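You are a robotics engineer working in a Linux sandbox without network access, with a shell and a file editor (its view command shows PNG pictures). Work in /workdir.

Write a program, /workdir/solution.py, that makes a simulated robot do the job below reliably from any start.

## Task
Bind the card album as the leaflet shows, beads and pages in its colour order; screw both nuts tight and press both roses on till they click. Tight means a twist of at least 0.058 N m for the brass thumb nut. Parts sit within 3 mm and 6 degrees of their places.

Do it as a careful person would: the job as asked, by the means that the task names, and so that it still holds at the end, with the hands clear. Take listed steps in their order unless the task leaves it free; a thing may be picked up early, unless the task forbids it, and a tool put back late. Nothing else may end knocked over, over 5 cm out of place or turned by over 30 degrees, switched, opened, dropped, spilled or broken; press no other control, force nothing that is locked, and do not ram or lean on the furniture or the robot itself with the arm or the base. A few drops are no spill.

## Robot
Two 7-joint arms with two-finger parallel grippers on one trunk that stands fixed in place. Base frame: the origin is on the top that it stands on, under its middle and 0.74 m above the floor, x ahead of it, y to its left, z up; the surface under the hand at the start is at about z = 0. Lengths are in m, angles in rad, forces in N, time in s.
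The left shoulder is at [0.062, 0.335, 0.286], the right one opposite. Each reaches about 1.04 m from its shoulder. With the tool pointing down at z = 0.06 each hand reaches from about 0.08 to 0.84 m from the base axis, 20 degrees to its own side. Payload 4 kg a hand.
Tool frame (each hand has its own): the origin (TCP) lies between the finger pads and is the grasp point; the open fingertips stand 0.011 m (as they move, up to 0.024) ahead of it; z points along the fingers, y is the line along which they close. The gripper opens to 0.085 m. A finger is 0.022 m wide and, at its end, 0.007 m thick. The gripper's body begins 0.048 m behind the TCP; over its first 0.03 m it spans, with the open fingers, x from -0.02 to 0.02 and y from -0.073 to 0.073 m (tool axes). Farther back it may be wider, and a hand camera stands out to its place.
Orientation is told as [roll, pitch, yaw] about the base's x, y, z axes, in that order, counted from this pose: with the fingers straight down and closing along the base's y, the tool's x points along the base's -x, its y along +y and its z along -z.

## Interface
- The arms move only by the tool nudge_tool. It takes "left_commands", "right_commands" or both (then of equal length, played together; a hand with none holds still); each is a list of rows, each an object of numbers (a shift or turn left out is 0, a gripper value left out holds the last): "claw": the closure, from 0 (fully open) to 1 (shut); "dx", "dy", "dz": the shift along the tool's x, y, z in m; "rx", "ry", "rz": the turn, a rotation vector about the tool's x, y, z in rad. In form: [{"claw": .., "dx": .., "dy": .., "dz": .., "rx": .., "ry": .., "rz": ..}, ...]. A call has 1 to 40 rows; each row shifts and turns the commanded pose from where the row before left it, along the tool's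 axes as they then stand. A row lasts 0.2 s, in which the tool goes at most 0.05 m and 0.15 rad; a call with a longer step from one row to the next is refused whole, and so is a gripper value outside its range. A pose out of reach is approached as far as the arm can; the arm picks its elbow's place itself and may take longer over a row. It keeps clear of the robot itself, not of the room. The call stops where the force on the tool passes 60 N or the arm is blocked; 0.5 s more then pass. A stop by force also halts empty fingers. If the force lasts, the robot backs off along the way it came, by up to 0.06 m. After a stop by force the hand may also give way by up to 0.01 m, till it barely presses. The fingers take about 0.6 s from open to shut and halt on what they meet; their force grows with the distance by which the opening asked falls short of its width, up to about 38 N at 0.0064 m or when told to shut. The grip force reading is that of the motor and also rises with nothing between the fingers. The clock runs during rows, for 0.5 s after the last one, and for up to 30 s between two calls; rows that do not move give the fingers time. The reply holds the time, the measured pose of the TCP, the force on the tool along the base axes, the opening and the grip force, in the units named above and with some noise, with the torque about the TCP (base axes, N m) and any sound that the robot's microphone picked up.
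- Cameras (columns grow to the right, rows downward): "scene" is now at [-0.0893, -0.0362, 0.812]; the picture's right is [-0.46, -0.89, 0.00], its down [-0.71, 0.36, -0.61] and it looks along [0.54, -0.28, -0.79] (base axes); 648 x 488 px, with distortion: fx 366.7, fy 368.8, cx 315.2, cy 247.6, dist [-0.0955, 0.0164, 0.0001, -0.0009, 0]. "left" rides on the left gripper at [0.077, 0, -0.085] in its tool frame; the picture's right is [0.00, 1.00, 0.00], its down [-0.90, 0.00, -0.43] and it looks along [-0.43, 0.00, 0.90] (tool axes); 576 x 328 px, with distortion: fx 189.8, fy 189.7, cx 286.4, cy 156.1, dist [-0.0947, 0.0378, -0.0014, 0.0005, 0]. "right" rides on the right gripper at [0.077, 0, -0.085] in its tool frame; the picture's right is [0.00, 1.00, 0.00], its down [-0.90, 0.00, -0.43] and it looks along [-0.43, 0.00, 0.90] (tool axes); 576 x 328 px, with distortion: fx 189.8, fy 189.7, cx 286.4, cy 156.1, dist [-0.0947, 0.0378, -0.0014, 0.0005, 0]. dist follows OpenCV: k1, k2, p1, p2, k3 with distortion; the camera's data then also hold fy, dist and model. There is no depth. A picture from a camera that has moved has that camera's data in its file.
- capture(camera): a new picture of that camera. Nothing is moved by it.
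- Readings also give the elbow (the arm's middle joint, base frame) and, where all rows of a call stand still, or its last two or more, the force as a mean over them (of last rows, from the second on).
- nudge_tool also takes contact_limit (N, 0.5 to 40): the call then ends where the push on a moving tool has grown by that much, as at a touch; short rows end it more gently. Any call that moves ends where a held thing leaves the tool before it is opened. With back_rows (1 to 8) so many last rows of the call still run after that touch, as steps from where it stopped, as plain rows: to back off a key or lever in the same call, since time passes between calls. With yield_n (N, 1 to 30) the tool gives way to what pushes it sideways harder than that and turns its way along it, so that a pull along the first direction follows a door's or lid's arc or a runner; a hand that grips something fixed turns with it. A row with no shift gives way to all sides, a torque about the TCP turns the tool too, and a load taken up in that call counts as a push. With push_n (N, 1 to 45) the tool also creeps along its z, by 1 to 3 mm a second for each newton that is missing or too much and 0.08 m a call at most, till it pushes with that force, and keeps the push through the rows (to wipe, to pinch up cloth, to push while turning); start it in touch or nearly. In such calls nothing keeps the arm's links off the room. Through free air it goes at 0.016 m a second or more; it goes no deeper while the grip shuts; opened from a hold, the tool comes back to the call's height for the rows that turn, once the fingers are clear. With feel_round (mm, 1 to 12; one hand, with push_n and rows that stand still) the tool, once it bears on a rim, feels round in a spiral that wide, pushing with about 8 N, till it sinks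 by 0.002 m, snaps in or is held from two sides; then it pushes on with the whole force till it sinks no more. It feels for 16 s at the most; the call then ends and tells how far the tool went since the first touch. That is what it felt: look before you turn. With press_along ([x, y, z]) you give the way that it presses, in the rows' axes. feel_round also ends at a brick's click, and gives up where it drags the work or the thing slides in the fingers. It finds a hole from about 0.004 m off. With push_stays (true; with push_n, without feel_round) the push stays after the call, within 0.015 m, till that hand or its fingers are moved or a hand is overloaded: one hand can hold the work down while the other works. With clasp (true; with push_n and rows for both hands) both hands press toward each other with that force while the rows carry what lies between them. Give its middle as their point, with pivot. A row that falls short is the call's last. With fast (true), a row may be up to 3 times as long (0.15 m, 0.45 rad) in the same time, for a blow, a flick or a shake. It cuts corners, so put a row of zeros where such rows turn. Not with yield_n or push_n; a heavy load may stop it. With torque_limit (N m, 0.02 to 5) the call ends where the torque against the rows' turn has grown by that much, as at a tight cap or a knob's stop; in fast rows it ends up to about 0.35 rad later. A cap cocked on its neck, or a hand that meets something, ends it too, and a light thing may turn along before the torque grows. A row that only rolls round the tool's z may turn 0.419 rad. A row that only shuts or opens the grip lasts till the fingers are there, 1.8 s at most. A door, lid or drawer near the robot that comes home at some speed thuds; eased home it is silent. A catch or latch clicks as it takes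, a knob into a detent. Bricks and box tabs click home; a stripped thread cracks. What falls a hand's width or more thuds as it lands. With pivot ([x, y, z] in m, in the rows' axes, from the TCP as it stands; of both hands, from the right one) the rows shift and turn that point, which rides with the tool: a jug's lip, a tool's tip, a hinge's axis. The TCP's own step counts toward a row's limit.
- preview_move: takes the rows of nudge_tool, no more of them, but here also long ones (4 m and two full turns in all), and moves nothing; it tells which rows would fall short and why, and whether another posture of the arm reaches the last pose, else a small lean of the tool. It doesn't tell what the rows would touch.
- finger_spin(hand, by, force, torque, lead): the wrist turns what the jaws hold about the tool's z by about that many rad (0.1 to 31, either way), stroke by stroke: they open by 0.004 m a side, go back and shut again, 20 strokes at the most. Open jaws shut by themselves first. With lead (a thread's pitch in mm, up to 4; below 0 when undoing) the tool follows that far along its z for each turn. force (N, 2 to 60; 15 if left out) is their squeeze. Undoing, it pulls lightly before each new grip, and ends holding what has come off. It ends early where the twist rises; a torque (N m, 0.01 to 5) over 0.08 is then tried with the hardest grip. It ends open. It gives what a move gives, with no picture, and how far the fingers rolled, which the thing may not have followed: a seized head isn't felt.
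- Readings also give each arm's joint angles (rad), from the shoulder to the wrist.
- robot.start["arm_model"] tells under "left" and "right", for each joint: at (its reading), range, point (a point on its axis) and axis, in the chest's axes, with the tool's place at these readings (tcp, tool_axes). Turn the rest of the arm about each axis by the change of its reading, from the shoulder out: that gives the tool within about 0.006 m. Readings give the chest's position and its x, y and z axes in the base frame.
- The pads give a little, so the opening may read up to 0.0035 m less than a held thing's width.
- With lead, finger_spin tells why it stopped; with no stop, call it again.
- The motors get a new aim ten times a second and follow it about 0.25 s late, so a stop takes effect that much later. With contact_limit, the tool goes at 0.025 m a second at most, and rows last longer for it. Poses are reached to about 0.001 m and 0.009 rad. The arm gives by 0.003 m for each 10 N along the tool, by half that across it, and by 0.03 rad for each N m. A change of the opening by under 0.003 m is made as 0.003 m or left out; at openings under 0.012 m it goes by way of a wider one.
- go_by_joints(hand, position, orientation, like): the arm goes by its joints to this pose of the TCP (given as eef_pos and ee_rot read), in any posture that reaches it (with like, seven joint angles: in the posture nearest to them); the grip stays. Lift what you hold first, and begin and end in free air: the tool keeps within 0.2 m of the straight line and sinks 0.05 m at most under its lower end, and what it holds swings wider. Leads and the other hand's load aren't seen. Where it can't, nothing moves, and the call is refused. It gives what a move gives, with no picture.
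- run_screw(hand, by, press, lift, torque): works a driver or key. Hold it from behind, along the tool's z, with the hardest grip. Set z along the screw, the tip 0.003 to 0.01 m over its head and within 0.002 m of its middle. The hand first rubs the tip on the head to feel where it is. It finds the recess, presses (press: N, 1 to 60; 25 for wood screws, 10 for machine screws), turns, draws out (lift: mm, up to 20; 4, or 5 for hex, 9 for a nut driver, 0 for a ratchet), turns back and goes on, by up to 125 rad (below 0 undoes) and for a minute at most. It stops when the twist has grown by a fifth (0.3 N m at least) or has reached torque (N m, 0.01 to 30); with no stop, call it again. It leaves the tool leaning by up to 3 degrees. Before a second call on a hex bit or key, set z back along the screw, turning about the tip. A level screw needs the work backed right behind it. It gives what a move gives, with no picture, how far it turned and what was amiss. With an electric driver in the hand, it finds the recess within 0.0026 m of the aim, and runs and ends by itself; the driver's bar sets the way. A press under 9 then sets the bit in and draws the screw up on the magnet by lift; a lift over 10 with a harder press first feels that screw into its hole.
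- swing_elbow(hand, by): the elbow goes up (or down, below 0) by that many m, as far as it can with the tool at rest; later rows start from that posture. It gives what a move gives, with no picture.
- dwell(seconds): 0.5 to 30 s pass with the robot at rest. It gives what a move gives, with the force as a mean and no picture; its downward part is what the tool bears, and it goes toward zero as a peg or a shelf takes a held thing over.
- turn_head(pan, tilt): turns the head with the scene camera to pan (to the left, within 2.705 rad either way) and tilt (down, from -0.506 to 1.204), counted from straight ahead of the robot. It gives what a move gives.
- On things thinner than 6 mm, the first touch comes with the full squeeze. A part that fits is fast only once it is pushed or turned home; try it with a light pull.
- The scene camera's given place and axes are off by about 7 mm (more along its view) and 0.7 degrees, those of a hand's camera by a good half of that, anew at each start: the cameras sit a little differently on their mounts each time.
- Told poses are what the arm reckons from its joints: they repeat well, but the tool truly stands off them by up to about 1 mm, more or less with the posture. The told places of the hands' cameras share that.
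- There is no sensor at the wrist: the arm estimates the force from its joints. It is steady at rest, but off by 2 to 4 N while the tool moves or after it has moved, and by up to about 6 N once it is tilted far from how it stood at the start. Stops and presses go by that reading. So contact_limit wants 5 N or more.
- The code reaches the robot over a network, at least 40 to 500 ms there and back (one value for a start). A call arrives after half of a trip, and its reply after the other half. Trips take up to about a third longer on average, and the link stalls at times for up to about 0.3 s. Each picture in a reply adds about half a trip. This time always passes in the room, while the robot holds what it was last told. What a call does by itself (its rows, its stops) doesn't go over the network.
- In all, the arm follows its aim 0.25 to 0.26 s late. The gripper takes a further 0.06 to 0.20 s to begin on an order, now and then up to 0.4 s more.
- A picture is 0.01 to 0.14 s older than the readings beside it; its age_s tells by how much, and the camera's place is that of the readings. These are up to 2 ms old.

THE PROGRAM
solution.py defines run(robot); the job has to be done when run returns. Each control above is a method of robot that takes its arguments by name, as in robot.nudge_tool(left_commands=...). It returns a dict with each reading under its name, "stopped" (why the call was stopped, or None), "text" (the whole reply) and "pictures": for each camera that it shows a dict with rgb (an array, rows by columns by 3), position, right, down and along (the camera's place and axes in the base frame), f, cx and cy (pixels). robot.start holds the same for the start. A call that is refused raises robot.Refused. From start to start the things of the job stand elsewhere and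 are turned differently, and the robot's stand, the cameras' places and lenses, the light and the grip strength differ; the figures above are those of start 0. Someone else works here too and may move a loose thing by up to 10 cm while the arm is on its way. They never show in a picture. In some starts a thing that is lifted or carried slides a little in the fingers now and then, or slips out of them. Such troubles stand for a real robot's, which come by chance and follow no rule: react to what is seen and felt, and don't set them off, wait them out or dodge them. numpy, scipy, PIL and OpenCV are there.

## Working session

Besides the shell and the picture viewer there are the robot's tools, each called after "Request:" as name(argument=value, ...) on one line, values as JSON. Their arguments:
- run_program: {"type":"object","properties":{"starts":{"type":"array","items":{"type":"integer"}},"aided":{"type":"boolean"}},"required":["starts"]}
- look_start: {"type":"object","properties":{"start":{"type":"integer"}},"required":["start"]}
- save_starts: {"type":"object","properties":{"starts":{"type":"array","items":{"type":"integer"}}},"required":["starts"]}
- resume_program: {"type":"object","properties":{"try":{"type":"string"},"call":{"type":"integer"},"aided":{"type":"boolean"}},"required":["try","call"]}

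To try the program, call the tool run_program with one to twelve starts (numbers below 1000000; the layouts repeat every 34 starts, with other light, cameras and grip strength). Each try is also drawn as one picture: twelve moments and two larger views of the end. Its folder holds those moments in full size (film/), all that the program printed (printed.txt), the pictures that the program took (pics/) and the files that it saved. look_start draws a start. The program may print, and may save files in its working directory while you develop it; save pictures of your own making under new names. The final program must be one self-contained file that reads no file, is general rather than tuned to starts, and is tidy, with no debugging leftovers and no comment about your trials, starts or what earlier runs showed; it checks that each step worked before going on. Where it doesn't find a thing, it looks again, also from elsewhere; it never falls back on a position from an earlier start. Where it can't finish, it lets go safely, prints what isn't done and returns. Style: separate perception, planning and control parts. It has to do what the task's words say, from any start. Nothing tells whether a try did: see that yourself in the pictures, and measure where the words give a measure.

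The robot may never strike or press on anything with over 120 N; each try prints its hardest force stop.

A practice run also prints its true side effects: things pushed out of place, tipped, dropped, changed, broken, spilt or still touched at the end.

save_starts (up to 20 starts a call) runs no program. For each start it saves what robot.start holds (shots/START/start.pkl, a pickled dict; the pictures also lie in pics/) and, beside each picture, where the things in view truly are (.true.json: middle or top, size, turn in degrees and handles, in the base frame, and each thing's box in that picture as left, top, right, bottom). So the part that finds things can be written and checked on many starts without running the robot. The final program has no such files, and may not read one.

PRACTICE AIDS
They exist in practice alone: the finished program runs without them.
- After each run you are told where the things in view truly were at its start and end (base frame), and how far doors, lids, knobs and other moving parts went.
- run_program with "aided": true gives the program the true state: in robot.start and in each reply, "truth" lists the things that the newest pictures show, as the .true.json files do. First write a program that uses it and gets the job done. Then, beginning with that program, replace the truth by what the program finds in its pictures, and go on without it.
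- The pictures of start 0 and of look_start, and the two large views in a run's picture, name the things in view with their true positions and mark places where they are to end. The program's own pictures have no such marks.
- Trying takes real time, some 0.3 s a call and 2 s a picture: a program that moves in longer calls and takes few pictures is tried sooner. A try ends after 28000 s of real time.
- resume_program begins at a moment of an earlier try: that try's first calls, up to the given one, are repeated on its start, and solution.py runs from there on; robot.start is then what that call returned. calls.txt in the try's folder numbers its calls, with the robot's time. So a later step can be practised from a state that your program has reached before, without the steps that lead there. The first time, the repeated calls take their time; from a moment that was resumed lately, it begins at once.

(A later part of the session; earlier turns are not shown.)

```bash
cd /workdir; cat src/a_base.py src/b_shapes.py src/c_view.py
```

```text
"""Binds the card album with the right arm, in the order that its leaflet shows."""

import functools
import itertools
from dataclasses import dataclass, field

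import cv2
import numpy as np
from scipy.ndimage import binary_fill_holes
from scipy.spatial.transform import Rotation

# ======================================================================================
# Geometry
# ======================================================================================

X, Y, Z = np.eye(3)
TOOL_DOWN = np.diag([-1.0, 1.0, -1.0])


def unit(v):
    return v / np.linalg.norm(v, axis=-1, keepdims=True)


def wrap(angle):
    return (angle + np.pi) % (2 * np.pi) - np.pi


def turn(rotation_vector):
    return cv2.Rodrigues(np.asarray(rotation_vector, float))[0]


def rotation_vector(matrix):
    return Rotation.from_matrix(matrix).as_rotvec()


def turn_onto(a, b):
    """The least rotation that takes the unit vector a to b."""
    axis = np.cross(a, b)
    return turn(axis * np.arctan2(np.linalg.norm(axis), a @ b) / (np.linalg.norm(axis) + 1e-12))


@dataclass(frozen=True)
class Pose:
    """A place p and axes R (as columns)."""

    p: np.ndarray
    R: np.ndarray = field(default_factory=lambda: np.eye(3))

    @staticmethod
    def level(x, y, z, yaw=0.0):
        return Pose(np.array([x, y, z], float), turn(Z * yaw))

    def __call__(self, points):
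        return np.asarray(points) @ self.R.T + self.p

    def __matmul__(self, other):
        return Pose(self(other.p), self.R @ other.R)

    def inverse(self):
        return Pose(-self.R.T @ self.p, self.R.T)

    def shifted(self, shift):
        return Pose(self.p + shift, self.R)

    def at_height(self, z):
        return self.shifted(Z * (z - self.p[2]))

    def adjusted(self, step):
        """Shifted by step[:3] and turned about its own place by step[3:]."""
        return Pose(self.p + step[:3], turn(step[3:]) @ self.R)

    def towards(self, other, share):
        spin = rotation_vector(other.R @ self.R.T)
        return self.adjusted(share * np.r_[other.p - self.p, spin])

    @property
    def yaw(self):
        return np.arctan2(self.R[1, 0], self.R[0, 0])

    @property
    def tilt(self):
        """The angle between its z and the vertical, whichever end is up."""
        return np.arccos(min(1.0, abs(self.R[2, 2])))


def tool_axes(yaw, lean=0.0):
    """Fingers down, turned by yaw; a positive lean brings the camera's side up."""
    return turn(Z * yaw) @ TOOL_DOWN @ turn(Y * lean)


def ring(radius, centre=(0, 0, 0), count=24):
    angles = np.arange(count) * 2 * np.pi / count
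    return np.c_[radius * np.cos(angles), radius * np.sin(angles), np.zeros(count)] + centre


def prism(centre, radius, height, count=12):
    return np.vstack([ring(radius, centre, count), ring(radius, centre + height * Z, count)])


def corners_of(x0, x1, y0, y1, z=0.0):
    return np.array([[x0, y0, z], [x1, y0, z], [x1, y1, z], [x0, y1, z]])


def lattice(*axes):
    return np.stack(np.meshgrid(*axes, indexing="ij"), -1).reshape(-1, len(axes))


def outside_rectangle(local, half):
    """The signed distance of points from a rectangle about the origin."""
    excess = np.abs(local[..., :2]) - half
    return np.linalg.norm(np.maximum(excess, 0), axis=-1) + np.minimum(excess.max(-1), 0)


# ======================================================================================
# The things of the job and the gripper (metres; a thing's origin is its underside's middle)
# ======================================================================================

MAT_TOP = 0.006
BOARD_HALF = np.array([0.0625, 0.06])  # the spine lies at -x
POSTS = np.array([[-0.05, -0.036, 0.0], [-0.05, 0.036, 0.0]])
POST_TOP, POST_RADIUS, POST_TIP_RADIUS, THREAD_LENGTH = 0.077, 0.0025, 0.0016, 0.008
HOLE_RADIUS = 0.0035
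BUTTON = np.array([0.0364, 0.012, 0.0])
BUTTON_RADIUS, BUTTON_HEIGHT = 0.011, 0.010
STUDS = np.array([[-0.0044, -0.0354, 0.0], [0.0365, -0.0354, 0.0]])
STUD_RADIUS, STUD_HEIGHT = 0.0023, 0.0067


def circle_edges(radius, centre, count=24):
    """The points of a level circle, and their tangents."""
    return ring(radius, centre, count), np.cross(Z, ring(1.0, count=count))


def rectangle_edges(x0, x1, y0, y1, z, spacing=0.006):
    corners = corners_of(x0, x1, y0, y1, z)
    sides = [np.linspace(start, end, int(np.linalg.norm(end - start) / spacing) + 2)[1:-1]
             for start, end in zip(corners, np.roll(corners, -1, 0))]
    return joined([(side, np.tile(unit(side[-1] - side[0]), (len(side), 1))) for side in sides])


def facing(edges, eye):
    """How squarely the wall under each edge point faces the eye, as a cosine."""
    points, tangents = edges
    return (unit(eye - points) * np.cross(tangents, Z)).sum(1)


def only(edges, chosen):
    return edges[0][chosen], edges[1][chosen]


def flank_edges(radius, centre, heights, eye):
    """The two straight silhouette lines of an upright cylinder."""
    toward = (eye - centre)[:2]
    distance = np.linalg.norm(toward)
    if distance < 1.5 * radius:
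        return np.zeros((0, 3)), np.zeros((0, 3))
    angles = np.arctan2(toward[1], toward[0]) + np.array([-1, 1]) * np.arccos(radius / distance)
    angle, height = lattice(angles, heights).T
    points = np.c_[radius * np.cos(angle), radius * np.sin(angle), height] + centre
    return points, np.tile(Z, (len(points), 1))


def joined(edges):
    return tuple(np.vstack(part) for part in zip(*edges))


@dataclass(frozen=True)
class Board:
    """A page or cover, with a light inlay and a button to hold it by."""

    height: float
    inlay: tuple
    punched: bool = True

    def edges(self, eye):
        (x, y), top = BOARD_HALF, self.height
        rim = rectangle_edges(-x, x, -y, y, top)
        button = circle_edges(BUTTON_RADIUS, BUTTON + top * Z)
        button[0][facing(button, eye) < 0, 2] += BUTTON_HEIGHT
        holes = [circle_edges(HOLE_RADIUS, centre + top * Z, 12) for centre in POSTS if self.punched]
        return joined([only(rim, facing(rim, eye) < 0.2), rectangle_edges(*self.inlay, top), button, *holes])


@dataclass(frozen=True)
class Round:
    """A bead, nut or rose; its flank ends at the shoulder."""

    radius: float
    shoulder: float
    height: float
    bore: float = 0.0

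    def edges(self, eye):
        edges = [flank_edges(self.radius, np.zeros(3), np.linspace(0.2, 0.8, 4) * self.shoulder, eye)]
        for level, face_seen in ((self.shoulder, eye[2] > self.shoulder), (0.0, eye[2] < 0)):
            rim = circle_edges(self.radius, level * Z, 32)
            edges.append(only(rim, face_seen | (facing(rim, eye) > 0.15)))
            if face_seen and self.bore:
                edges.append(circle_edges(self.bore, level * Z, 16))
        return joined(edges)


@dataclass(frozen=True)
class Posts:
    """The back cover's posts with their tapered tips; so much of them is bare."""

    bare: float

    def edges(self, eye):
        edges = []
        for place in POSTS:
            shoulder = circle_edges(POST_RADIUS, place + (POST_TOP - 0.002) * Z, 12)
            edges += [circle_edges(POST_TIP_RADIUS, place + POST_TOP * Z, 16),
                      only(shoulder, np.abs(facing(shoulder, eye)) < 0.25),
                      flank_edges(POST_RADIUS, place, POST_TOP - np.linspace(0.003, self.bare, 8), eye)]
        return joined(edges)


@dataclass(frozen=True)
class Stud:
    """The ball head of the stud that stands at this place."""

    foot: np.ndarray

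    def edges(self, eye):
        centre = self.foot + (STUD_HEIGHT - STUD_RADIUS) * Z
        outline = Pose(centre, turn_onto(Z, unit(eye - centre)))
        points, tangents = circle_edges(STUD_RADIUS, np.zeros(3))
        return outline(points), tangents @ outline.R.T


PAGE = Board(0.0025, (-0.0271, 0.0554, -0.0533, 0.0533))
BACK_COVER = Board(0.0045, (-0.0292, 0.0576, -0.0545, 0.0545), punched=False)
FRONT_COVER = Board(0.0035, (-0.0292, 0.0576, 0.0288, 0.0554))
BEAD = Round(0.0085, 0.010, 0.010, 0.003)
NUT = Round(0.0125, 0.012, 0.013)
ROSE = Round(0.013, 0.009, 0.016)
KNOB = Round(BUTTON_RADIUS, BUTTON_HEIGHT, BUTTON_HEIGHT)
SHAPES = {"back cover": BACK_COVER, "front cover": FRONT_COVER, "nut": NUT, "rose": ROSE,
          "pink bead": BEAD, "white bead": BEAD,
          "green page": PAGE, "blue page": PAGE, "yellow page": PAGE, "purple page": PAGE}


def fingertip(opening):
    """How far the fingertips stand ahead of the TCP."""
    return np.sqrt(0.057**2 - (opening / 2 - 0.006) ** 2) - 0.033


def finger_boxes(opening):
    """The fingers, their links and the palm as boxes in the tool frame: a low and a high corner each."""
    tip, side = fingertip(opening), opening / 2
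    finger = [[[-0.011, side, tip - 0.038], [0.011, side + 0.007, tip]],
              [[-0.008, side, tip - 0.05], [0.008, side + 0.013, tip - 0.009]],
              [[-0.016, side, tip - 0.07], [0.016, side + 0.033, tip - 0.043]],
              [[-0.02, 0.007, -0.1], [0.02, side / 4 + 0.062, tip - 0.068]]]
    mirrored = np.sort(np.array(finger) * [1, -1, 1], axis=1)
    return np.concatenate([finger, mirrored, [[[-0.03, -0.04, -0.1], [0.03, 0.04, -0.056]]]])


CAMERA_IN_TOOL = np.array([0.077, 0.0, -0.085])
WRIST_BOXES = np.array([[[-0.04, -0.045, -0.16], [0.04, 0.045, -0.075]],
                        [[-0.048, -0.048, -0.36], [0.048, 0.048, -0.16]],
                        [[0.03, -0.065, -0.13], [0.1, 0.065, -0.075]]])


# ======================================================================================
# Perception: pictures and edge fits
# ======================================================================================

EDGE_CONTRAST = 10.0  # grey levels a pixel from which an edge counts in full
SHADES = {"mat": (-0.34, -0.22), "wood": (0.18, -0.30), "paper": (0.05, -0.17), "cover": (0.55, 0.09),
          "green page": (-0.20, -0.28), "blue page": (-0.19, 0.19), "yellow page": (0.17, -0.76),
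          "purple page": (0.31, 0.33)}


def chroma(rgb):
    """Red and blue against green, which shadows hardly change."""
    logs = np.log(rgb + 6)
    return logs[..., ::2] - logs[..., 1:2]


def colour_gains(views):
    """The factors that take the colour cast out of pictures that show much of the green mat."""
    shades = np.vstack([chroma(view.rgb[(view.clear > 0) & (view.rgb[..., 1] > 35)][::7]) for view in views])
    red, blue = SHADES["mat"] - np.median(shades[(shades[:, 0] < -0.05) & (shades[:, 1] < 0.15)], 0)
    return np.exp([red, 0.0, blue]).astype(np.float32)


class View:
    """A picture of the hand camera, with the hand as it stood."""

    def __init__(self, picture, tool, opening, mount, gains):
        self.rgb = picture["rgb"].astype(np.float32) * gains
        self.focal = np.array([picture["f"], picture.get("fy", picture["f"])])
        self.middle = np.array([picture["cx"], picture["cy"]])
        self.distortion = np.array(picture.get("dist", np.zeros(5)), float)
        axes = np.column_stack([picture[name] for name in ("right", "down", "along")])
        self.told = Pose(np.array(picture["position"]), axes)
        self.remount(mount)
        self.tool = tool
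        smooth = cv2.GaussianBlur(self.rgb, (0, 0), 0.6)
        du, dv = (cv2.Sobel(smooth, cv2.CV_32F, *order, scale=0.125) for order in ((1, 0), (0, 1)))
        self.structure = np.dstack([(du * du).sum(2), (du * dv).sum(2), (dv * dv).sum(2)])
        self.clear = np.ones(self.rgb.shape[:2], np.uint8)
        self.hide([tool(lattice(*np.linspace(low - 0.001, high + 0.001, 4).T)) for low, high in finger_boxes(opening)])

    def remount(self, mount):
        """Corrects the told place of the camera by a shift and turn in its own axes."""
        self.camera = self.told @ Pose(mount[:3], turn(mount[3:]))

    def hide(self, bodies):
        """Leaves out of account the pixels that show these convex bodies, each a set of points."""
        for points in bodies:
            pixels = np.clip(self.project(points), -3000, 3000)
            cv2.fillConvexPoly(self.clear, cv2.convexHull(np.round(pixels).astype(np.int32)), 0)

    def project(self, points):
        local = (points - self.camera.p.astype(points.dtype)) @ self.camera.R.astype(points.dtype)
        x, y = np.moveaxis(local[..., :2] / np.maximum(local[..., 2:], 1e-3), -1, 0)
        k1, k2, p1, p2, k3 = self.distortion.tolist()
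        r2 = np.minimum(x * x + y * y, 4.0)
        scale = 1 + r2 * (k1 + r2 * (k2 + r2 * k3)) + 2 * np.clip(p1 * y + p2 * x, -0.05, 0.05)
        return np.stack([x * scale + p2 * r2, y * scale + p1 * r2], -1) * self.focal + self.middle

    def sample(self, image, pixels):
        flat = pixels.reshape(-1, pixels.shape[-2], 2).astype(np.float32)
        values = cv2.remap(image, flat, None, cv2.INTER_LINEAR)
        return values.reshape(pixels.shape[:-1] + image.shape[2:])

    def sees(self, points):
        return self.sample(self.clear, self.project(points)) > 0

    def colours(self, points):
        return self.sample(self.rgb, self.project(points))

    def outline(self, shape, pose):
        """The edges of a shape that are in view: its own points, their pixels and normals."""
        points, tangents = shape.edges(pose.inverse()(self.camera.p))
        pixels = self.project(pose(points))
        along = unit(self.project(pose(points + 1e-4 * tangents)) - pixels + 1e-9)
        seen = self.sample(self.clear, pixels) > 0
        return points[seen], pixels[seen], along[seen] @ [[0, -1], [1, 0]], seen.mean()

    def edge_support(self, pixels, normals):
        """From 0 to 1, how plainly the picture has an edge across each normal."""
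        uu, uv, vv = np.moveaxis(self.sample(self.structure, pixels), -1, 0)
        a, b = np.moveaxis(normals, -1, 0)
        across = np.maximum(uu * a * a + 2 * uv * a * b + vv * b * b, 0)
        strength = np.sqrt(across)
        return strength / np.hypot(strength, EDGE_CONTRAST) * (across / (uu + vv + 1e-3)) ** 2

    def nearest_edges(self, pixels, normals, reach):
        """The offset of the best edge along each normal, and a weight for it."""
        steps = np.arange(-reach - 1, reach + 1.01, 0.5)
        profile = self.sample(self.rgb, pixels[:, None] + steps[:, None] * normals[:, None])
        slope = np.linalg.norm(profile[:, 2:] - profile[:, :-2], axis=2)
        before, here, after = slope[:, :-2], slope[:, 1:-1], slope[:, 2:]
        steps = steps[2:-2]
        peaks = here * (here >= before) * (here > after)
        best = (np.sqrt(peaks) * np.exp(-0.5 * (steps / reach) ** 2)).argmax(1)
        before, here, after, peak = (a[np.arange(len(best)), best] for a in (before, here, after, peaks))
        refinement = 0.25 * (before - after) / np.minimum(before - 2 * here + after, -1e-3)
        return steps[best] + np.clip(refinement, -0.25, 0.25), peak / np.hypot(peak, 2 * EDGE_CONTRAST)


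class EdgeMatch:
    """The edges of a shape at a pose, each paired with the nearest one in a picture."""

    def __init__(self, view, shape, pose, reach):
        self.view, self.tolerance = view, 0.4 * reach
        self.points, pixels, self.normals, _ = view.outline(shape, pose)
        offsets, self.weights = view.nearest_edges(pixels, self.normals, reach) if len(pixels) else ([], [])
        self.targets = pixels + np.reshape(offsets, (-1, 1)) * self.normals

    def misfit(self, pose):
        """The distances between the pairs, and weights that fade for stray edges."""
        error = ((self.view.project(pose(self.points)) - self.targets) * self.normals).sum(1) / self.tolerance
        return np.array([error, self.weights / (1 + error**2) ** 2])


def solve(residuals, spread, start):
    """Gauss-Newton steps from start, for unknowns expected within their spread of zero."""
    x, nudges = start.copy(), 1e-3 * np.diag(spread)
    for _ in range(4):
        error, weight = residuals(x)
        slopes = np.array([residuals(x + nudge)[0] - error for nudge in nudges]) * 1e3
        step = np.linalg.solve((slopes * weight) @ slopes.T + np.eye(len(x)),
                               (slopes * weight) @ error + x / spread)
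        x -= step * spread
    return x


def slack(shift, rise, tilt, spin):
    return np.array([shift, shift, rise, tilt, tilt, spin]) + 1e-6


def fit_pose(views, shape, guess, spread, reaches=(4, 2, 1.5)):
    """The pose near the guess at which the shape's edges lie on those of the pictures."""
    step = np.zeros(6)
    for reach in reaches:
        matches = [EdgeMatch(view, shape, guess.adjusted(step), reach) for view in views]
        step = solve(lambda x: np.hstack([match.misfit(guess.adjusted(x)) for match in matches]), spread, step)
    return guess.adjusted(step)


def support(views, shape, pose):
    """From 0 to 1, how well the pictures bear out the shape at this pose."""
    outlines = [(view, *view.outline(shape, pose)[1:3]) for view in views]
    values = [view.edge_support(pixels, normals) for view, pixels, normals in outlines if len(pixels)]
    return np.concatenate(values).mean() if values else 0.0
```

```bash
cd /workdir; cat src/d_boards.py src/e_parts.py src/f_scene.py
```

```text
# ======================================================================================
# Perception: boards, and the camera's place on the hand
# ======================================================================================

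WORK_AREA = np.array([[0.08, -0.46], [1.04, 0.08]])


@dataclass(eq=False)
class Thing:
    kind: str
    pose: Pose
    score: float = 1.0

    @property
    def shape(self):
        return SHAPES[self.kind]

    @property
    def handle(self):
        """The round piece that the fingers take, and its pose."""
        if isinstance(self.shape, Round):
            return self.shape, self.pose
        return KNOB, self.pose @ Pose(BUTTON + self.shape.height * Z)

    @property
    def middle(self):
        return self.pose(Z * self.shape.height / 2)

    def bodies(self, margin):
        """Convex bodies that together enclose it, each a set of points; the first is the handle."""
        if isinstance(self.shape, Round):
            return [self.pose(prism(np.zeros(3), self.shape.radius + margin, self.shape.height))]
        top, tiles = self.shape.height, 1 if self.pose.tilt < 0.03 else 8
        xs, ys = (np.linspace(-half, half, tiles + 1) for half in BOARD_HALF + margin)
        bodies = [prism(BUTTON, BUTTON_RADIUS + margin, top + BUTTON_HEIGHT)]
        bodies += [lattice(xs[i:i + 2], ys[j:j + 2], [0, top]) for i in range(tiles) for j in range(tiles)]
        if self.kind == "back cover":
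            bodies += [prism(post, POST_RADIUS + margin, POST_TOP) for post in POSTS]
        if self.kind == "front cover":
            bodies += [prism(stud, STUD_RADIUS + margin, top + STUD_HEIGHT) for stud in STUDS]
        return [self.pose(body) for body in bodies]


class GroundMap:
    """A picture laid out flat on a level plane; rows run along x, columns along y."""

    def __init__(self, view, height, cell, steepest=1.0):
        camera = view.camera.p
        radius = (camera[2] - height) * np.tan(steepest)
        low, high = np.clip([camera[:2] - radius, camera[:2] + radius], *WORK_AREA)
        xs, ys = (np.arange(a, max(b, a + 2 * cell), cell) for a, b in zip(low, high))
        self.eye, self.cell = camera, cell
        self.points = lattice(xs, ys, [height]).reshape(len(xs), len(ys), 3).astype(np.float32)
        pixels = view.project(self.points)
        self.rgb = view.sample(view.rgb, pixels)
        self.seen = (view.sample(view.clear, pixels) > 0) & (
            np.linalg.norm(self.points[..., :2] - camera[:2], axis=-1) < radius)

    def behind(self, bodies):
        """The mask of the cells in which these convex bodies, each a set of points, would show."""
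        mask = np.zeros(self.seen.shape, np.uint8)
        origin = self.points[0, 0]
        for points in bodies:
            rays = points - self.eye
            flat = self.eye + rays * (origin[2] - self.eye[2]) / np.minimum(rays[:, 2:], -0.01)
            cells = np.round((flat - origin)[:, [1, 0]] / self.cell).astype(np.int32)
            cv2.fillConvexPoly(mask, cv2.convexHull(cells), 1)
        return mask > 0


def peaks(score, least, apart):
    """The indices of the local maxima over a least score, the best first."""
    found = np.argwhere((score >= cv2.dilate(score, np.ones((apart, apart)))) & (score > least))
    return [tuple(index) for index in found[np.argsort(-score[tuple(found.T)])]]


def square_candidates(view, height, cell=0.002):
    """Level poses, up to quarter turns, at which edges form a square of a board's size."""
    ground = GroundMap(view, height, cell, steepest=1.15)
    dx, dy = (cv2.Sobel(ground.rgb, cv2.CV_32F, *order, scale=0.125) for order in ((0, 1), (1, 0)))
    seen = cv2.erode(ground.seen.astype(np.uint8), np.ones((3, 3)), borderValue=0) > 0
    energy = (dx * dx + dy * dy).sum(2) + 1e-3
    half, size = BOARD_HALF.mean() / cell, int(np.linalg.norm(BOARD_HALF) / cell) + 2
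    yaws = np.radians(np.arange(0, 90, 3))
    scores = np.zeros((len(yaws),) + seen.shape, np.float32)
    for score, yaw in zip(scores, yaws):
        for angle in (yaw, yaw + np.pi / 2):
            c, s = np.cos(angle), np.sin(angle)
            across = ((c * dx + s * dy) ** 2).sum(2)
            edge = np.sqrt(across / (across + EDGE_CONTRAST**2)) * (across / energy) ** 4
            edge = np.where(seen, cv2.dilate(edge.astype(np.float32), np.ones((2, 2))) - 0.3, 0)
            sides = lattice([-half, half], np.linspace(-half, half, 80)) @ [[c, s], [-s, c]]
            kernel = np.zeros((2 * size + 1,) * 2, np.float32)
            np.add.at(kernel, tuple(np.round(sides + size).astype(int).T), 0.5 / len(sides))
            score += cv2.filter2D(edge.astype(np.float32), -1, kernel, borderType=cv2.BORDER_CONSTANT)
    return [Pose.level(*ground.points[index], yaws[scores[:, index[0], index[1]].argmax()])
            for index in peaks(scores.max(0), 0.15, 15)[:8]]


def best_shift(view, shape, pose, shifts):
    """Of the given shifts of a pose, the one that the picture bears out best, with its score."""
    points, _, normals, share = view.outline(shape, pose)
    if share < 0.4:
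        return 0.0, pose
    scores = view.edge_support(view.project(pose(points) + shifts[:, None]), normals).mean(1)
    return scores.max(), pose.shifted(shifts[scores.argmax()])


def boards_by_margin(view, pose):
    """Which boards have a margin of the colour seen at this pose."""
    points = pose(lattice(np.linspace(-0.058, -0.036, 4), np.linspace(-0.054, 0.054, 16), [PAGE.height]))
    seen = view.sees(points)
    if seen.sum() < 8:
        return []
    shade = chroma(np.median(view.colours(points)[seen], 0))
    name = min(SHADES, key=lambda name: np.linalg.norm(shade - SHADES[name]))
    return [kind for kind in SHAPES if kind.endswith(name) and np.linalg.norm(shade - SHADES[name]) < 0.25]


def find_boards(view, ground=MAT_TOP):
    """The pages and covers in a picture that lie about level at this height."""
    shifts = lattice(*[np.linspace(-0.009, 0.009, 13)] * 2, [0.0])
    boards = []
    for square in square_candidates(view, ground + PAGE.height):
        guesses = []
        for quarter in range(4):
            pose = square.at_height(ground) @ Pose.level(0, 0, 0, quarter * np.pi / 2)
            for kind in boards_by_margin(view, pose):
                guesses.append((*best_shift(view, SHAPES[kind], pose, shifts), kind))
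        guesses.sort(key=lambda guess: -guess[0])
        for score, pose, kind in guesses[:3]:
            if score > max(0.3, 0.7 * guesses[0][0]):
                pose = fit_pose([view], SHAPES[kind], pose, slack(0.005, 0.003, 0.03, 0.05), (3, 2))
                boards.append(Thing(kind, pose, support([view], SHAPES[kind], pose)))
    return distinct([board for board in boards if board.score > 0.62], 0.07)


def distinct(things, apart):
    """Of things that stand at one place, only the best."""
    kept = []
    for thing in sorted(things, key=lambda thing: -thing.score):
        if all(np.linalg.norm((thing.middle - other.middle)[:2]) > apart for other in kept):
            kept.append(thing)
    return kept


def calibrate_mount(sightings):
    """The camera's error of place that makes all sightings (view, board) of each board agree."""
    boards = distinct([board for _, board in sightings], 0.02)
    owners = [int(np.argmin([np.linalg.norm(board.pose.p - other.pose.p) for other in boards]))
              for _, board in sightings]
    spread = np.r_[0.004, 0.004, 0.007, [0.007] * 3, np.tile(slack(0.01, 0.0003, 0.003, 0.03), len(boards))]
    for index, board in enumerate(boards):
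        if board.kind.endswith("page"):
            spread[6 * index + 8:6 * index + 11] = 0.001, 0.03, 0.03

    def poses(x):
        for view, _ in sightings:
            view.remount(x[:6])
        level = [Pose.level(*board.pose.p[:2], MAT_TOP, board.pose.yaw) for board in boards]
        placed = [pose.adjusted(step) for pose, step in zip(level, x[6:].reshape(-1, 6))]
        return [placed[owner] for owner in owners]

    matches = [EdgeMatch(view, board.shape, board.pose, 1.5) for view, board in sightings]
    x = np.zeros(len(spread))
    for tolerance in (20.0, 3.0, 0.8):
        for match in matches:
            match.tolerance = tolerance
        x = solve(lambda x: np.hstack([match.misfit(pose) for match, pose in zip(matches, poses(x))]), spread, x)
    return x[:6]


# ======================================================================================
# Perception: mat, leaflet and small parts
# ======================================================================================

SHEET_LEAN, SHEET_HALF_WIDTH, SHEET_LENGTH = 0.52, 0.215, 0.33
PANEL_COLUMNS, PANEL_ROWS = np.linspace(-0.207, 0.207, 6), np.linspace(0.277, 0.007, 4)
DARK_GRAIN = np.array([0.025, -0.025])  # from the wood's usual shade to the middle of its range
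PRINTED_HUES = {"yellow page": 48, "green page": 110, "blue page": 210, "purple page": 275}


def disc(radius):
    return cv2.getStructuringElement(cv2.MORPH_ELLIPSE, (2 * radius + 1,) * 2)


@dataclass(frozen=True)
class Table:
    """The mat, the table's right edge, and the colours of both."""

    mat: Pose
    mat_half: np.ndarray
    right_edge: float
    shades: tuple

    def off_mat(self, points):
        return outside_rectangle(self.mat.inverse()(points), self.mat_half)

    def ground(self, points):
        return np.where(self.off_mat(points) < 0, MAT_TOP, 0.0)

    def strangeness(self, rgb):
        """How far colours are from those of the mat and the bare top."""
        shade = chroma(rgb)
        return np.minimum(*(np.linalg.norm(shade - known, axis=-1) for known in self.shades))


def find_table(views, boards):
    grounds = [GroundMap(view, MAT_TOP, 0.0015, steepest=0.9) for view in views]
    bodies = [body for board in boards for body in board.bodies(0.004)]
    points, shades = [], []
    for ground in grounds:
        shade = chroma(ground.rgb)
        green = (shade[..., 0] < -0.1) & (shade[..., 1] < 0) & ground.seen & ~ground.behind(bodies)
        green = cv2.morphologyEx(green.astype(np.uint8), cv2.MORPH_OPEN, np.ones((9, 9))) > 0
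        points.append(ground.points[green])
        shades.append(shade[green])
    if sum(map(len, points)) < 10000:
        return None
    centre, size, degrees = cv2.minAreaRect(np.vstack(points)[:, :2].copy())
    quarters = int(np.round(degrees / 90))
    mat, half = Pose.level(*centre, 0.0, np.radians(degrees - 90 * quarters)), np.roll(size, quarters) / 2 + 0.001

    def colours_along(points):
        return np.median(np.vstack([view.colours(points)[view.sees(points)] for view in views]), 0)

    xs = np.linspace(-0.3, 0.3, 80)
    wood = chroma(colours_along(mat(lattice(xs, [-half[1] - 0.008, half[1] + 0.008], [0.0]))))
    ys = centre[1] - half[1] - np.arange(0.008, 0.07, 0.002)
    profile = np.array([colours_along(lattice(centre[0] + xs, [y], [0.0])).sum() for y in ys])
    edge = ys[1:-1][np.argmax(profile[:-2] - profile[2:])]
    return Table(mat, half, edge, (np.median(np.vstack(shades), 0), wood + DARK_GRAIN))


def on_sheet(across, up):
    """Points of the leaflet's sheet, in a level frame at the middle of its lower edge."""
    return lattice(across, up) @ [[1, 0, 0], [0, np.sin(SHEET_LEAN), np.cos(SHEET_LEAN)]]


def find_leaflet(view, table):
    """The pose at which the lines between the leaflet's panels fall on dark lines of the picture."""
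    grey = view.rgb.mean(2)
    darkness = 1 - grey / (cv2.morphologyEx(grey, cv2.MORPH_CLOSE, np.ones((5, 5))) + 1)
    lines = np.minimum(darkness / 0.08, 1) * view.clear
    grid = np.vstack([on_sheet(PANEL_COLUMNS, np.linspace(0.015, 0.27, 18)),
                      on_sheet(np.linspace(-0.2, 0.2, 28), PANEL_ROWS)])
    beside = np.vstack([on_sheet(PANEL_COLUMNS[[0, -1]] + [-0.004, 0.004], np.linspace(0.015, 0.27, 18)),
                        on_sheet(np.linspace(-0.2, 0.2, 28), PANEL_ROWS[1:] + 0.005)])
    best, score = table.mat.shifted(Y * (table.mat_half[1] + 0.04)), 0.0
    for along, across, spin, step in ((0.2, 0.05, 0.12, 0.003), (0.004, 0.004, 0.02, 0.001)):
        shifts = lattice(np.arange(-along, along, step), np.arange(-across, across, step), [0.0])
        centre, score = best, -1.0
        for yaw in np.arange(-spin, spin, 5 * step):
            pose = centre @ Pose.level(0, 0, 0, yaw)
            on, off = (view.sample(lines, view.project(np.float32(pose(points) + shifts[:, None])))
                       .mean(1) for points in (grid, beside))
            if (on - off).max() > score:
                best, score = pose.shifted(shifts[(on - off).argmax()]), (on - off).max()
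    return best, score


def read_leaflet(view, leaflet):
    """The beads and pages of panels 2 to 10, from the lowest up, or None if they are unclear."""

    def patch(number, across, down):
        row, column = divmod(number - 1, 5)
        return view.colours(leaflet(on_sheet(PANEL_COLUMNS[column] + np.linspace(*across, 30),
                                             PANEL_ROWS[row] - np.linspace(*down, 30))))

    order = []
    for number in range(2, 11):
        paper = np.median(patch(number, (0.025, 0.045), (0.005, 0.018)), 0)
        if number % 2 == 0:
            redness = np.median(chroma(200 * patch(number, (0.065, 0.076), (0.005, 0.015)) / paper)[:, 0])
            order.append("pink bead" if redness > 0.35 else "white bead" if abs(redness) < 0.2 else None)
        else:
            colours = 200 * patch(number, (0.008, 0.03), (0.028, 0.052)) / paper
            hue, saturation, _ = cv2.cvtColor(np.float32([colours]), cv2.COLOR_RGB2HSV)[0].T
            hue = np.radians(hue[saturation >= np.percentile(saturation, 75)])
            order.append(max(PRINTED_HUES, key=lambda name: np.cos(hue - np.radians(PRINTED_HUES[name])).sum()))
    return order if None not in order and sorted(order[1::2]) == sorted(PRINTED_HUES) else None


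def name_part(colours, radius, area):
    """What a patch of these colours and this size is; glare may have bleached most of it."""
    red, blue = chroma(colours).T
    if np.percentile(blue, 35) < -0.38:
        return "nut"
    if np.percentile(red + blue, 97) > 0.06 and radius < 0.014:
        return "pink bead"
    return "rose" if radius > 0.0127 or area > 0.00062 else "white bead"


def name_bead(view, pose):
    """A bead's name by the colour of its flank, which glare leaves alone."""
    normals = ring(1.0) @ pose.R.T
    normals = normals[np.argsort(-normals @ (view.camera.p - pose.p))[:6]]
    points = np.vstack([pose(Z * share * BEAD.height) + BEAD.radius * normals for share in (0.4, 0.55, 0.7)])
    note("flank", np.median(chroma(view.colours(points)), 0))
    return "pink bead" if np.median(chroma(view.colours(points)).sum(1)) > 0.12 else "white bead"


def find_parts(view, table, covered, cell=0.001, reach=24):
    """The beads, nuts and roses in a picture, each taken to lie flat; none are sought behind covered."""
    ground = GroundMap(view, 0.012, cell, steepest=0.95)
    bare = ground.seen & ~ground.behind(covered)
    strange = (table.strangeness(ground.rgb) > 0.15) & bare & (ground.rgb.max(2) > 25)
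    solid = cv2.morphologyEx(binary_fill_holes(strange).astype(np.uint8), cv2.MORPH_OPEN, disc(3))
    depth = cv2.GaussianBlur(cv2.distanceTransform(solid, cv2.DIST_L2, 5), (0, 0), 1) * cell
    patches = cv2.connectedComponents(solid)[1]
    parts = []
    for index in peaks(depth, 0.0035, 15):
        window = tuple(slice(max(0, i - reach), i + reach + 1) for i in index)
        points, colours = ground.points[window], ground.rgb[window]
        radius = depth[index] + cell
        beyond = np.linalg.norm(points - ground.points[index], axis=2) - radius
        patch = (beyond < 0.005) & (patches[window] == patches[index])
        area, own = patch.sum() * cell**2, colours[patch & strange[window]]
        whole = ground.seen[window][beyond < 0.002].all() and 0 < min(index)
        if area < 0.00011 or radius > 0.018 or not whole or nearest(parts, ground.points[index], 0.014):
            continue
        around = chroma(colours[(np.abs(beyond - 0.007) < 0.002) & ground.seen[window]])
        if np.mean(np.linalg.norm(around - np.median(chroma(own), 0), axis=1) < 0.07) < 0.25:
            centre = points[patch].mean(0)
            parts.append(Thing(name_part(own, radius, area), Pose.level(*centre[:2], table.ground(centre)),
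                               1 / np.linalg.norm(centre - ground.eye)))
    return parts


def resting_pose(shape, axis, seen_at, eye, table):
    """The pose of a round part that rests with this axis, its middle on the eye's ray through seen_at."""
    sine = np.linalg.norm(axis[:2])
    ground = MAT_TOP if table.off_mat(seen_at) < (-0.004 if sine else 0.004) else 0.0
    height = ground + shape.radius * sine + shape.height / 2 * abs(axis[2])
    middle = eye + (seen_at - eye) * (height - eye[2]) / (seen_at[2] - eye[2])
    return Pose(middle - axis * shape.height / 2, turn_onto(Z, axis))


def resting_axes(place, table):
    """The axes other than upright that a round part may have there: on its rim, or leaning on the mat."""
    ways = ring(1.0, count=12) @ table.mat.R.T
    axes = list(ways)
    if -0.004 < table.off_mat(place) < 0.016:
        outward = max(ways[::3], key=lambda way: table.off_mat(place + 0.005 * way))
        axes += [np.sin(tilt) * outward + np.cos(tilt) * Z for tilt in np.radians([15, 25, 35, 45, 55, 70])]
    return axes


def fit_part(view, part, table):
    """A round part with its tilt, from a close picture; a white bead and a rose are told apart anew."""
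    shifts = lattice(*[np.linspace(-0.0045, 0.0045, 9)] * 2, [0.0])
    fits = []
    for kind in ("white bead", "rose") if part.kind in ("white bead", "rose") else (part.kind,):
        shape = SHAPES[kind]
        upright, *tipped = [
            best_shift(view, shape, resting_pose(shape, axis, part.middle, view.camera.p, table), shifts)
            for axis in [Z] + resting_axes(part.middle, table)]
        for _, pose in [upright] + sorted(tipped, key=lambda guess: -guess[0])[:3]:
            tilt = 0.1 * (pose is not upright[1])
            pose = fit_pose([view], shape, pose, slack(0.003, 0.0003, tilt, 0), (2.5, 1.5))
            fits.append(Thing(kind, pose, support([view], shape, pose)))
    return max(fits, key=lambda fit: fit.score + (0.08 if fit.pose.tilt < 0.01 else 0.0))


# ======================================================================================
# Perception: what is known of the scene
# ======================================================================================


@dataclass
class Album:
    """The back cover, and what has been put on it with poses in its frame."""

    pose: Pose
    fitted: list = field(default_factory=list)

    def things(self):
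        return [Thing("back cover", self.pose)] + [Thing(thing.kind, self.pose @ thing.pose) for thing in self.fitted]

    def top(self):
        """The uppermost board, in the album's frame."""
        boards = [thing for thing in self.fitted if isinstance(thing.shape, Board)]
        return boards[-1] if boards else Thing("back cover", Pose(np.zeros(3)))

    def level(self):
        return self.top().pose.p[2] + self.top().shape.height

    def posts(self):
        return Posts(min(0.03, POST_TOP - self.level() - 0.003))

    def caps(self):
        """The bodies of its nuts and roses, which hide the posts and studs."""
        return [body for thing in self.things() if thing.kind in ("nut", "rose") for body in thing.bodies(0.002)]

    def seat(self, kind, index):
        """Where the first or second thing of a kind goes next, in the album's frame."""
        if isinstance(SHAPES[kind], Board):
            return Pose(Z * (self.level() + BEAD.height))
        return Pose((STUDS if kind == "rose" else POSTS)[index] + Z * self.level())

    def locate(self, view):
        """Finds the album anew by its uppermost board and its posts; returns that board, or None."""
        top = self.top()
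        view.hide(self.caps())
        expected = self.pose @ top.pose
        pose = fit_pose([view], top.shape, expected, slack(0.003, 0.001, 0.02, 0.03))
        if support([view], top.shape, pose) < 0.6:
            pose = next((board.pose for board in find_boards(view, expected.p[2]) if board.kind == top.kind), None)
            if pose is None:
                return None
        if np.linalg.norm((pose(POSTS) - expected(POSTS))[:, :2], axis=1).max() > 0.0015:
            self.pose = Pose.level(*pose.p[:2], MAT_TOP, pose.yaw)
        self.refine(view, self.posts())
        return Thing(top.kind, pose)

    def refine(self, view, pins):
        """Corrects the pose by the posts or a stud; returns how well they were seen."""
        pose = fit_pose([view], pins, self.pose, slack(0.001, 0.0001, 0, 0.01), (3, 2, 1.5))
        score = support([view], pins, pose)
        if score > 0.35:
            self.pose = pose.at_height(MAT_TOP)
        return score


@dataclass
class Scene:
    table: Table
    leaflet: Pose
    album: Album
    loose: list

    def covered(self):
        """Convex bodies behind which no small part can be made out."""
        boards = [thing for thing in self.loose if isinstance(thing.shape, Board)]
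        bodies = [body for thing in boards + self.album.things() for body in thing.bodies(0.003)]
        (x, y), width = BOARD_HALF + 0.003, SHEET_HALF_WIDTH + 0.005
        return bodies + [self.album.pose(lattice([-x, x], [-y, y], [0, self.album.level()])),
                         self.leaflet(lattice([-width, width], [-0.003, 0.3], [0.0])),
                         lattice([0, 1.2], [-1, self.table.right_edge + 0.002], [0.0]),
                         lattice([-0.2, 0.115], [-1, 1], [0.0])]

    def notice(self, view):
        """Brings the loose things that this picture shows up to date."""
        self.notice_boards(view)
        covered = self.covered()
        found = find_parts(view, self.table, covered)
        for thing in [thing for thing in self.loose if isinstance(thing.shape, Round)]:
            twin = nearest(found, thing.middle, 0.012)
            if twin and {twin.kind, thing.kind} == {"pink bead", "white bead"}:
                twin.kind = thing.kind = "pink bead"
            if twin and twin.score < 0.9 * thing.score:
                found.remove(twin)
            elif twin or in_plain_sight(view, thing.middle, 0.02, covered):
                self.loose.remove(thing)
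        self.loose += found

    def notice_boards(self, view, search=False):
        for board in [thing for thing in self.loose if isinstance(thing.shape, Board)]:
            if view.outline(board.shape, board.pose)[3] > 0.55 and steepness(view, board.middle) < 0.9:
                pose = fit_pose([view], board.shape, board.pose, slack(0.002, 0.0005, 0.005, 0.02), (3, 2))
                if support([view], board.shape, pose) < 0.55:
                    self.loose.remove(board)
                    search = True
        for board in find_boards(view) if search else []:
            if np.linalg.norm((board.pose.p - self.album.pose.p)[:2]) > 0.06 and board.kind != "back cover" and (
                    board.kind not in [thing.kind for thing in self.album.fitted]):
                self.loose = [thing for thing in self.loose if thing.kind != board.kind] + [board]


def nearest(things, place, within=np.inf):
    distances = [np.linalg.norm((thing.middle - place)[:2]) for thing in things]
    return things[int(np.argmin(distances))] if things and min(distances) < within else None


def steepness(view, point):
    """The angle from the vertical at which the camera sees a point."""
    return np.arccos(unit(view.camera.p - point)[2])


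def in_plain_sight(view, point, radius, covered):
    ground = GroundMap(view, point[2], 0.004, steepest=0.85)
    around = np.linalg.norm(ground.points - point, axis=2)
    bare = ~ground.behind(covered)
    return around.min() < 0.004 and ground.seen[around < radius].all() and bare[around < 0.004].all()


def fit_held(view, held):
    """A thing in the fingers, with its pose in the tool frame; it may have slid or turned between the pads."""
    shape, guess = held.shape, view.tool @ held.pose
    if isinstance(shape, Round):
        poses = [fit_pose([view], shape, guess, slack(0.0006, 0.0007, 0, 0), (3, 2, 1.5))]
    else:
        poses = [fit_pose([view], shape, guess, slack(0.002, 0.002, 0.05, 0.03), (5, 3, 2, 1.5))]
    if support([view], shape, poses[0]) < (0.7 if isinstance(shape, Board) else 0.3):
        pivot = view.tool @ Pose(held.handle[1](Z * held.handle[0].shoulder / 2))
        shifts = lattice(np.linspace(-0.006, 0.006, 9), [0.0], np.linspace(-0.003, 0.006, 7)) @ view.tool.R.T
        swings = [best_shift(view, shape, pivot @ Pose(np.zeros(3), turn(Y * angle)) @ pivot.inverse() @ guess, shifts)
                  for angle in np.linspace(-0.6, 0.6, 41)]
        poses.append(fit_pose([view], shape, max(swings, key=lambda swing: swing[0])[1],
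                              slack(0.001, 0.001, 0.03, 0.03), (3, 2, 1.5)))
    return max((Thing(held.kind, view.tool.inverse() @ pose, support([view], shape, pose)) for pose in poses),
               key=lambda fit: fit.score)
```

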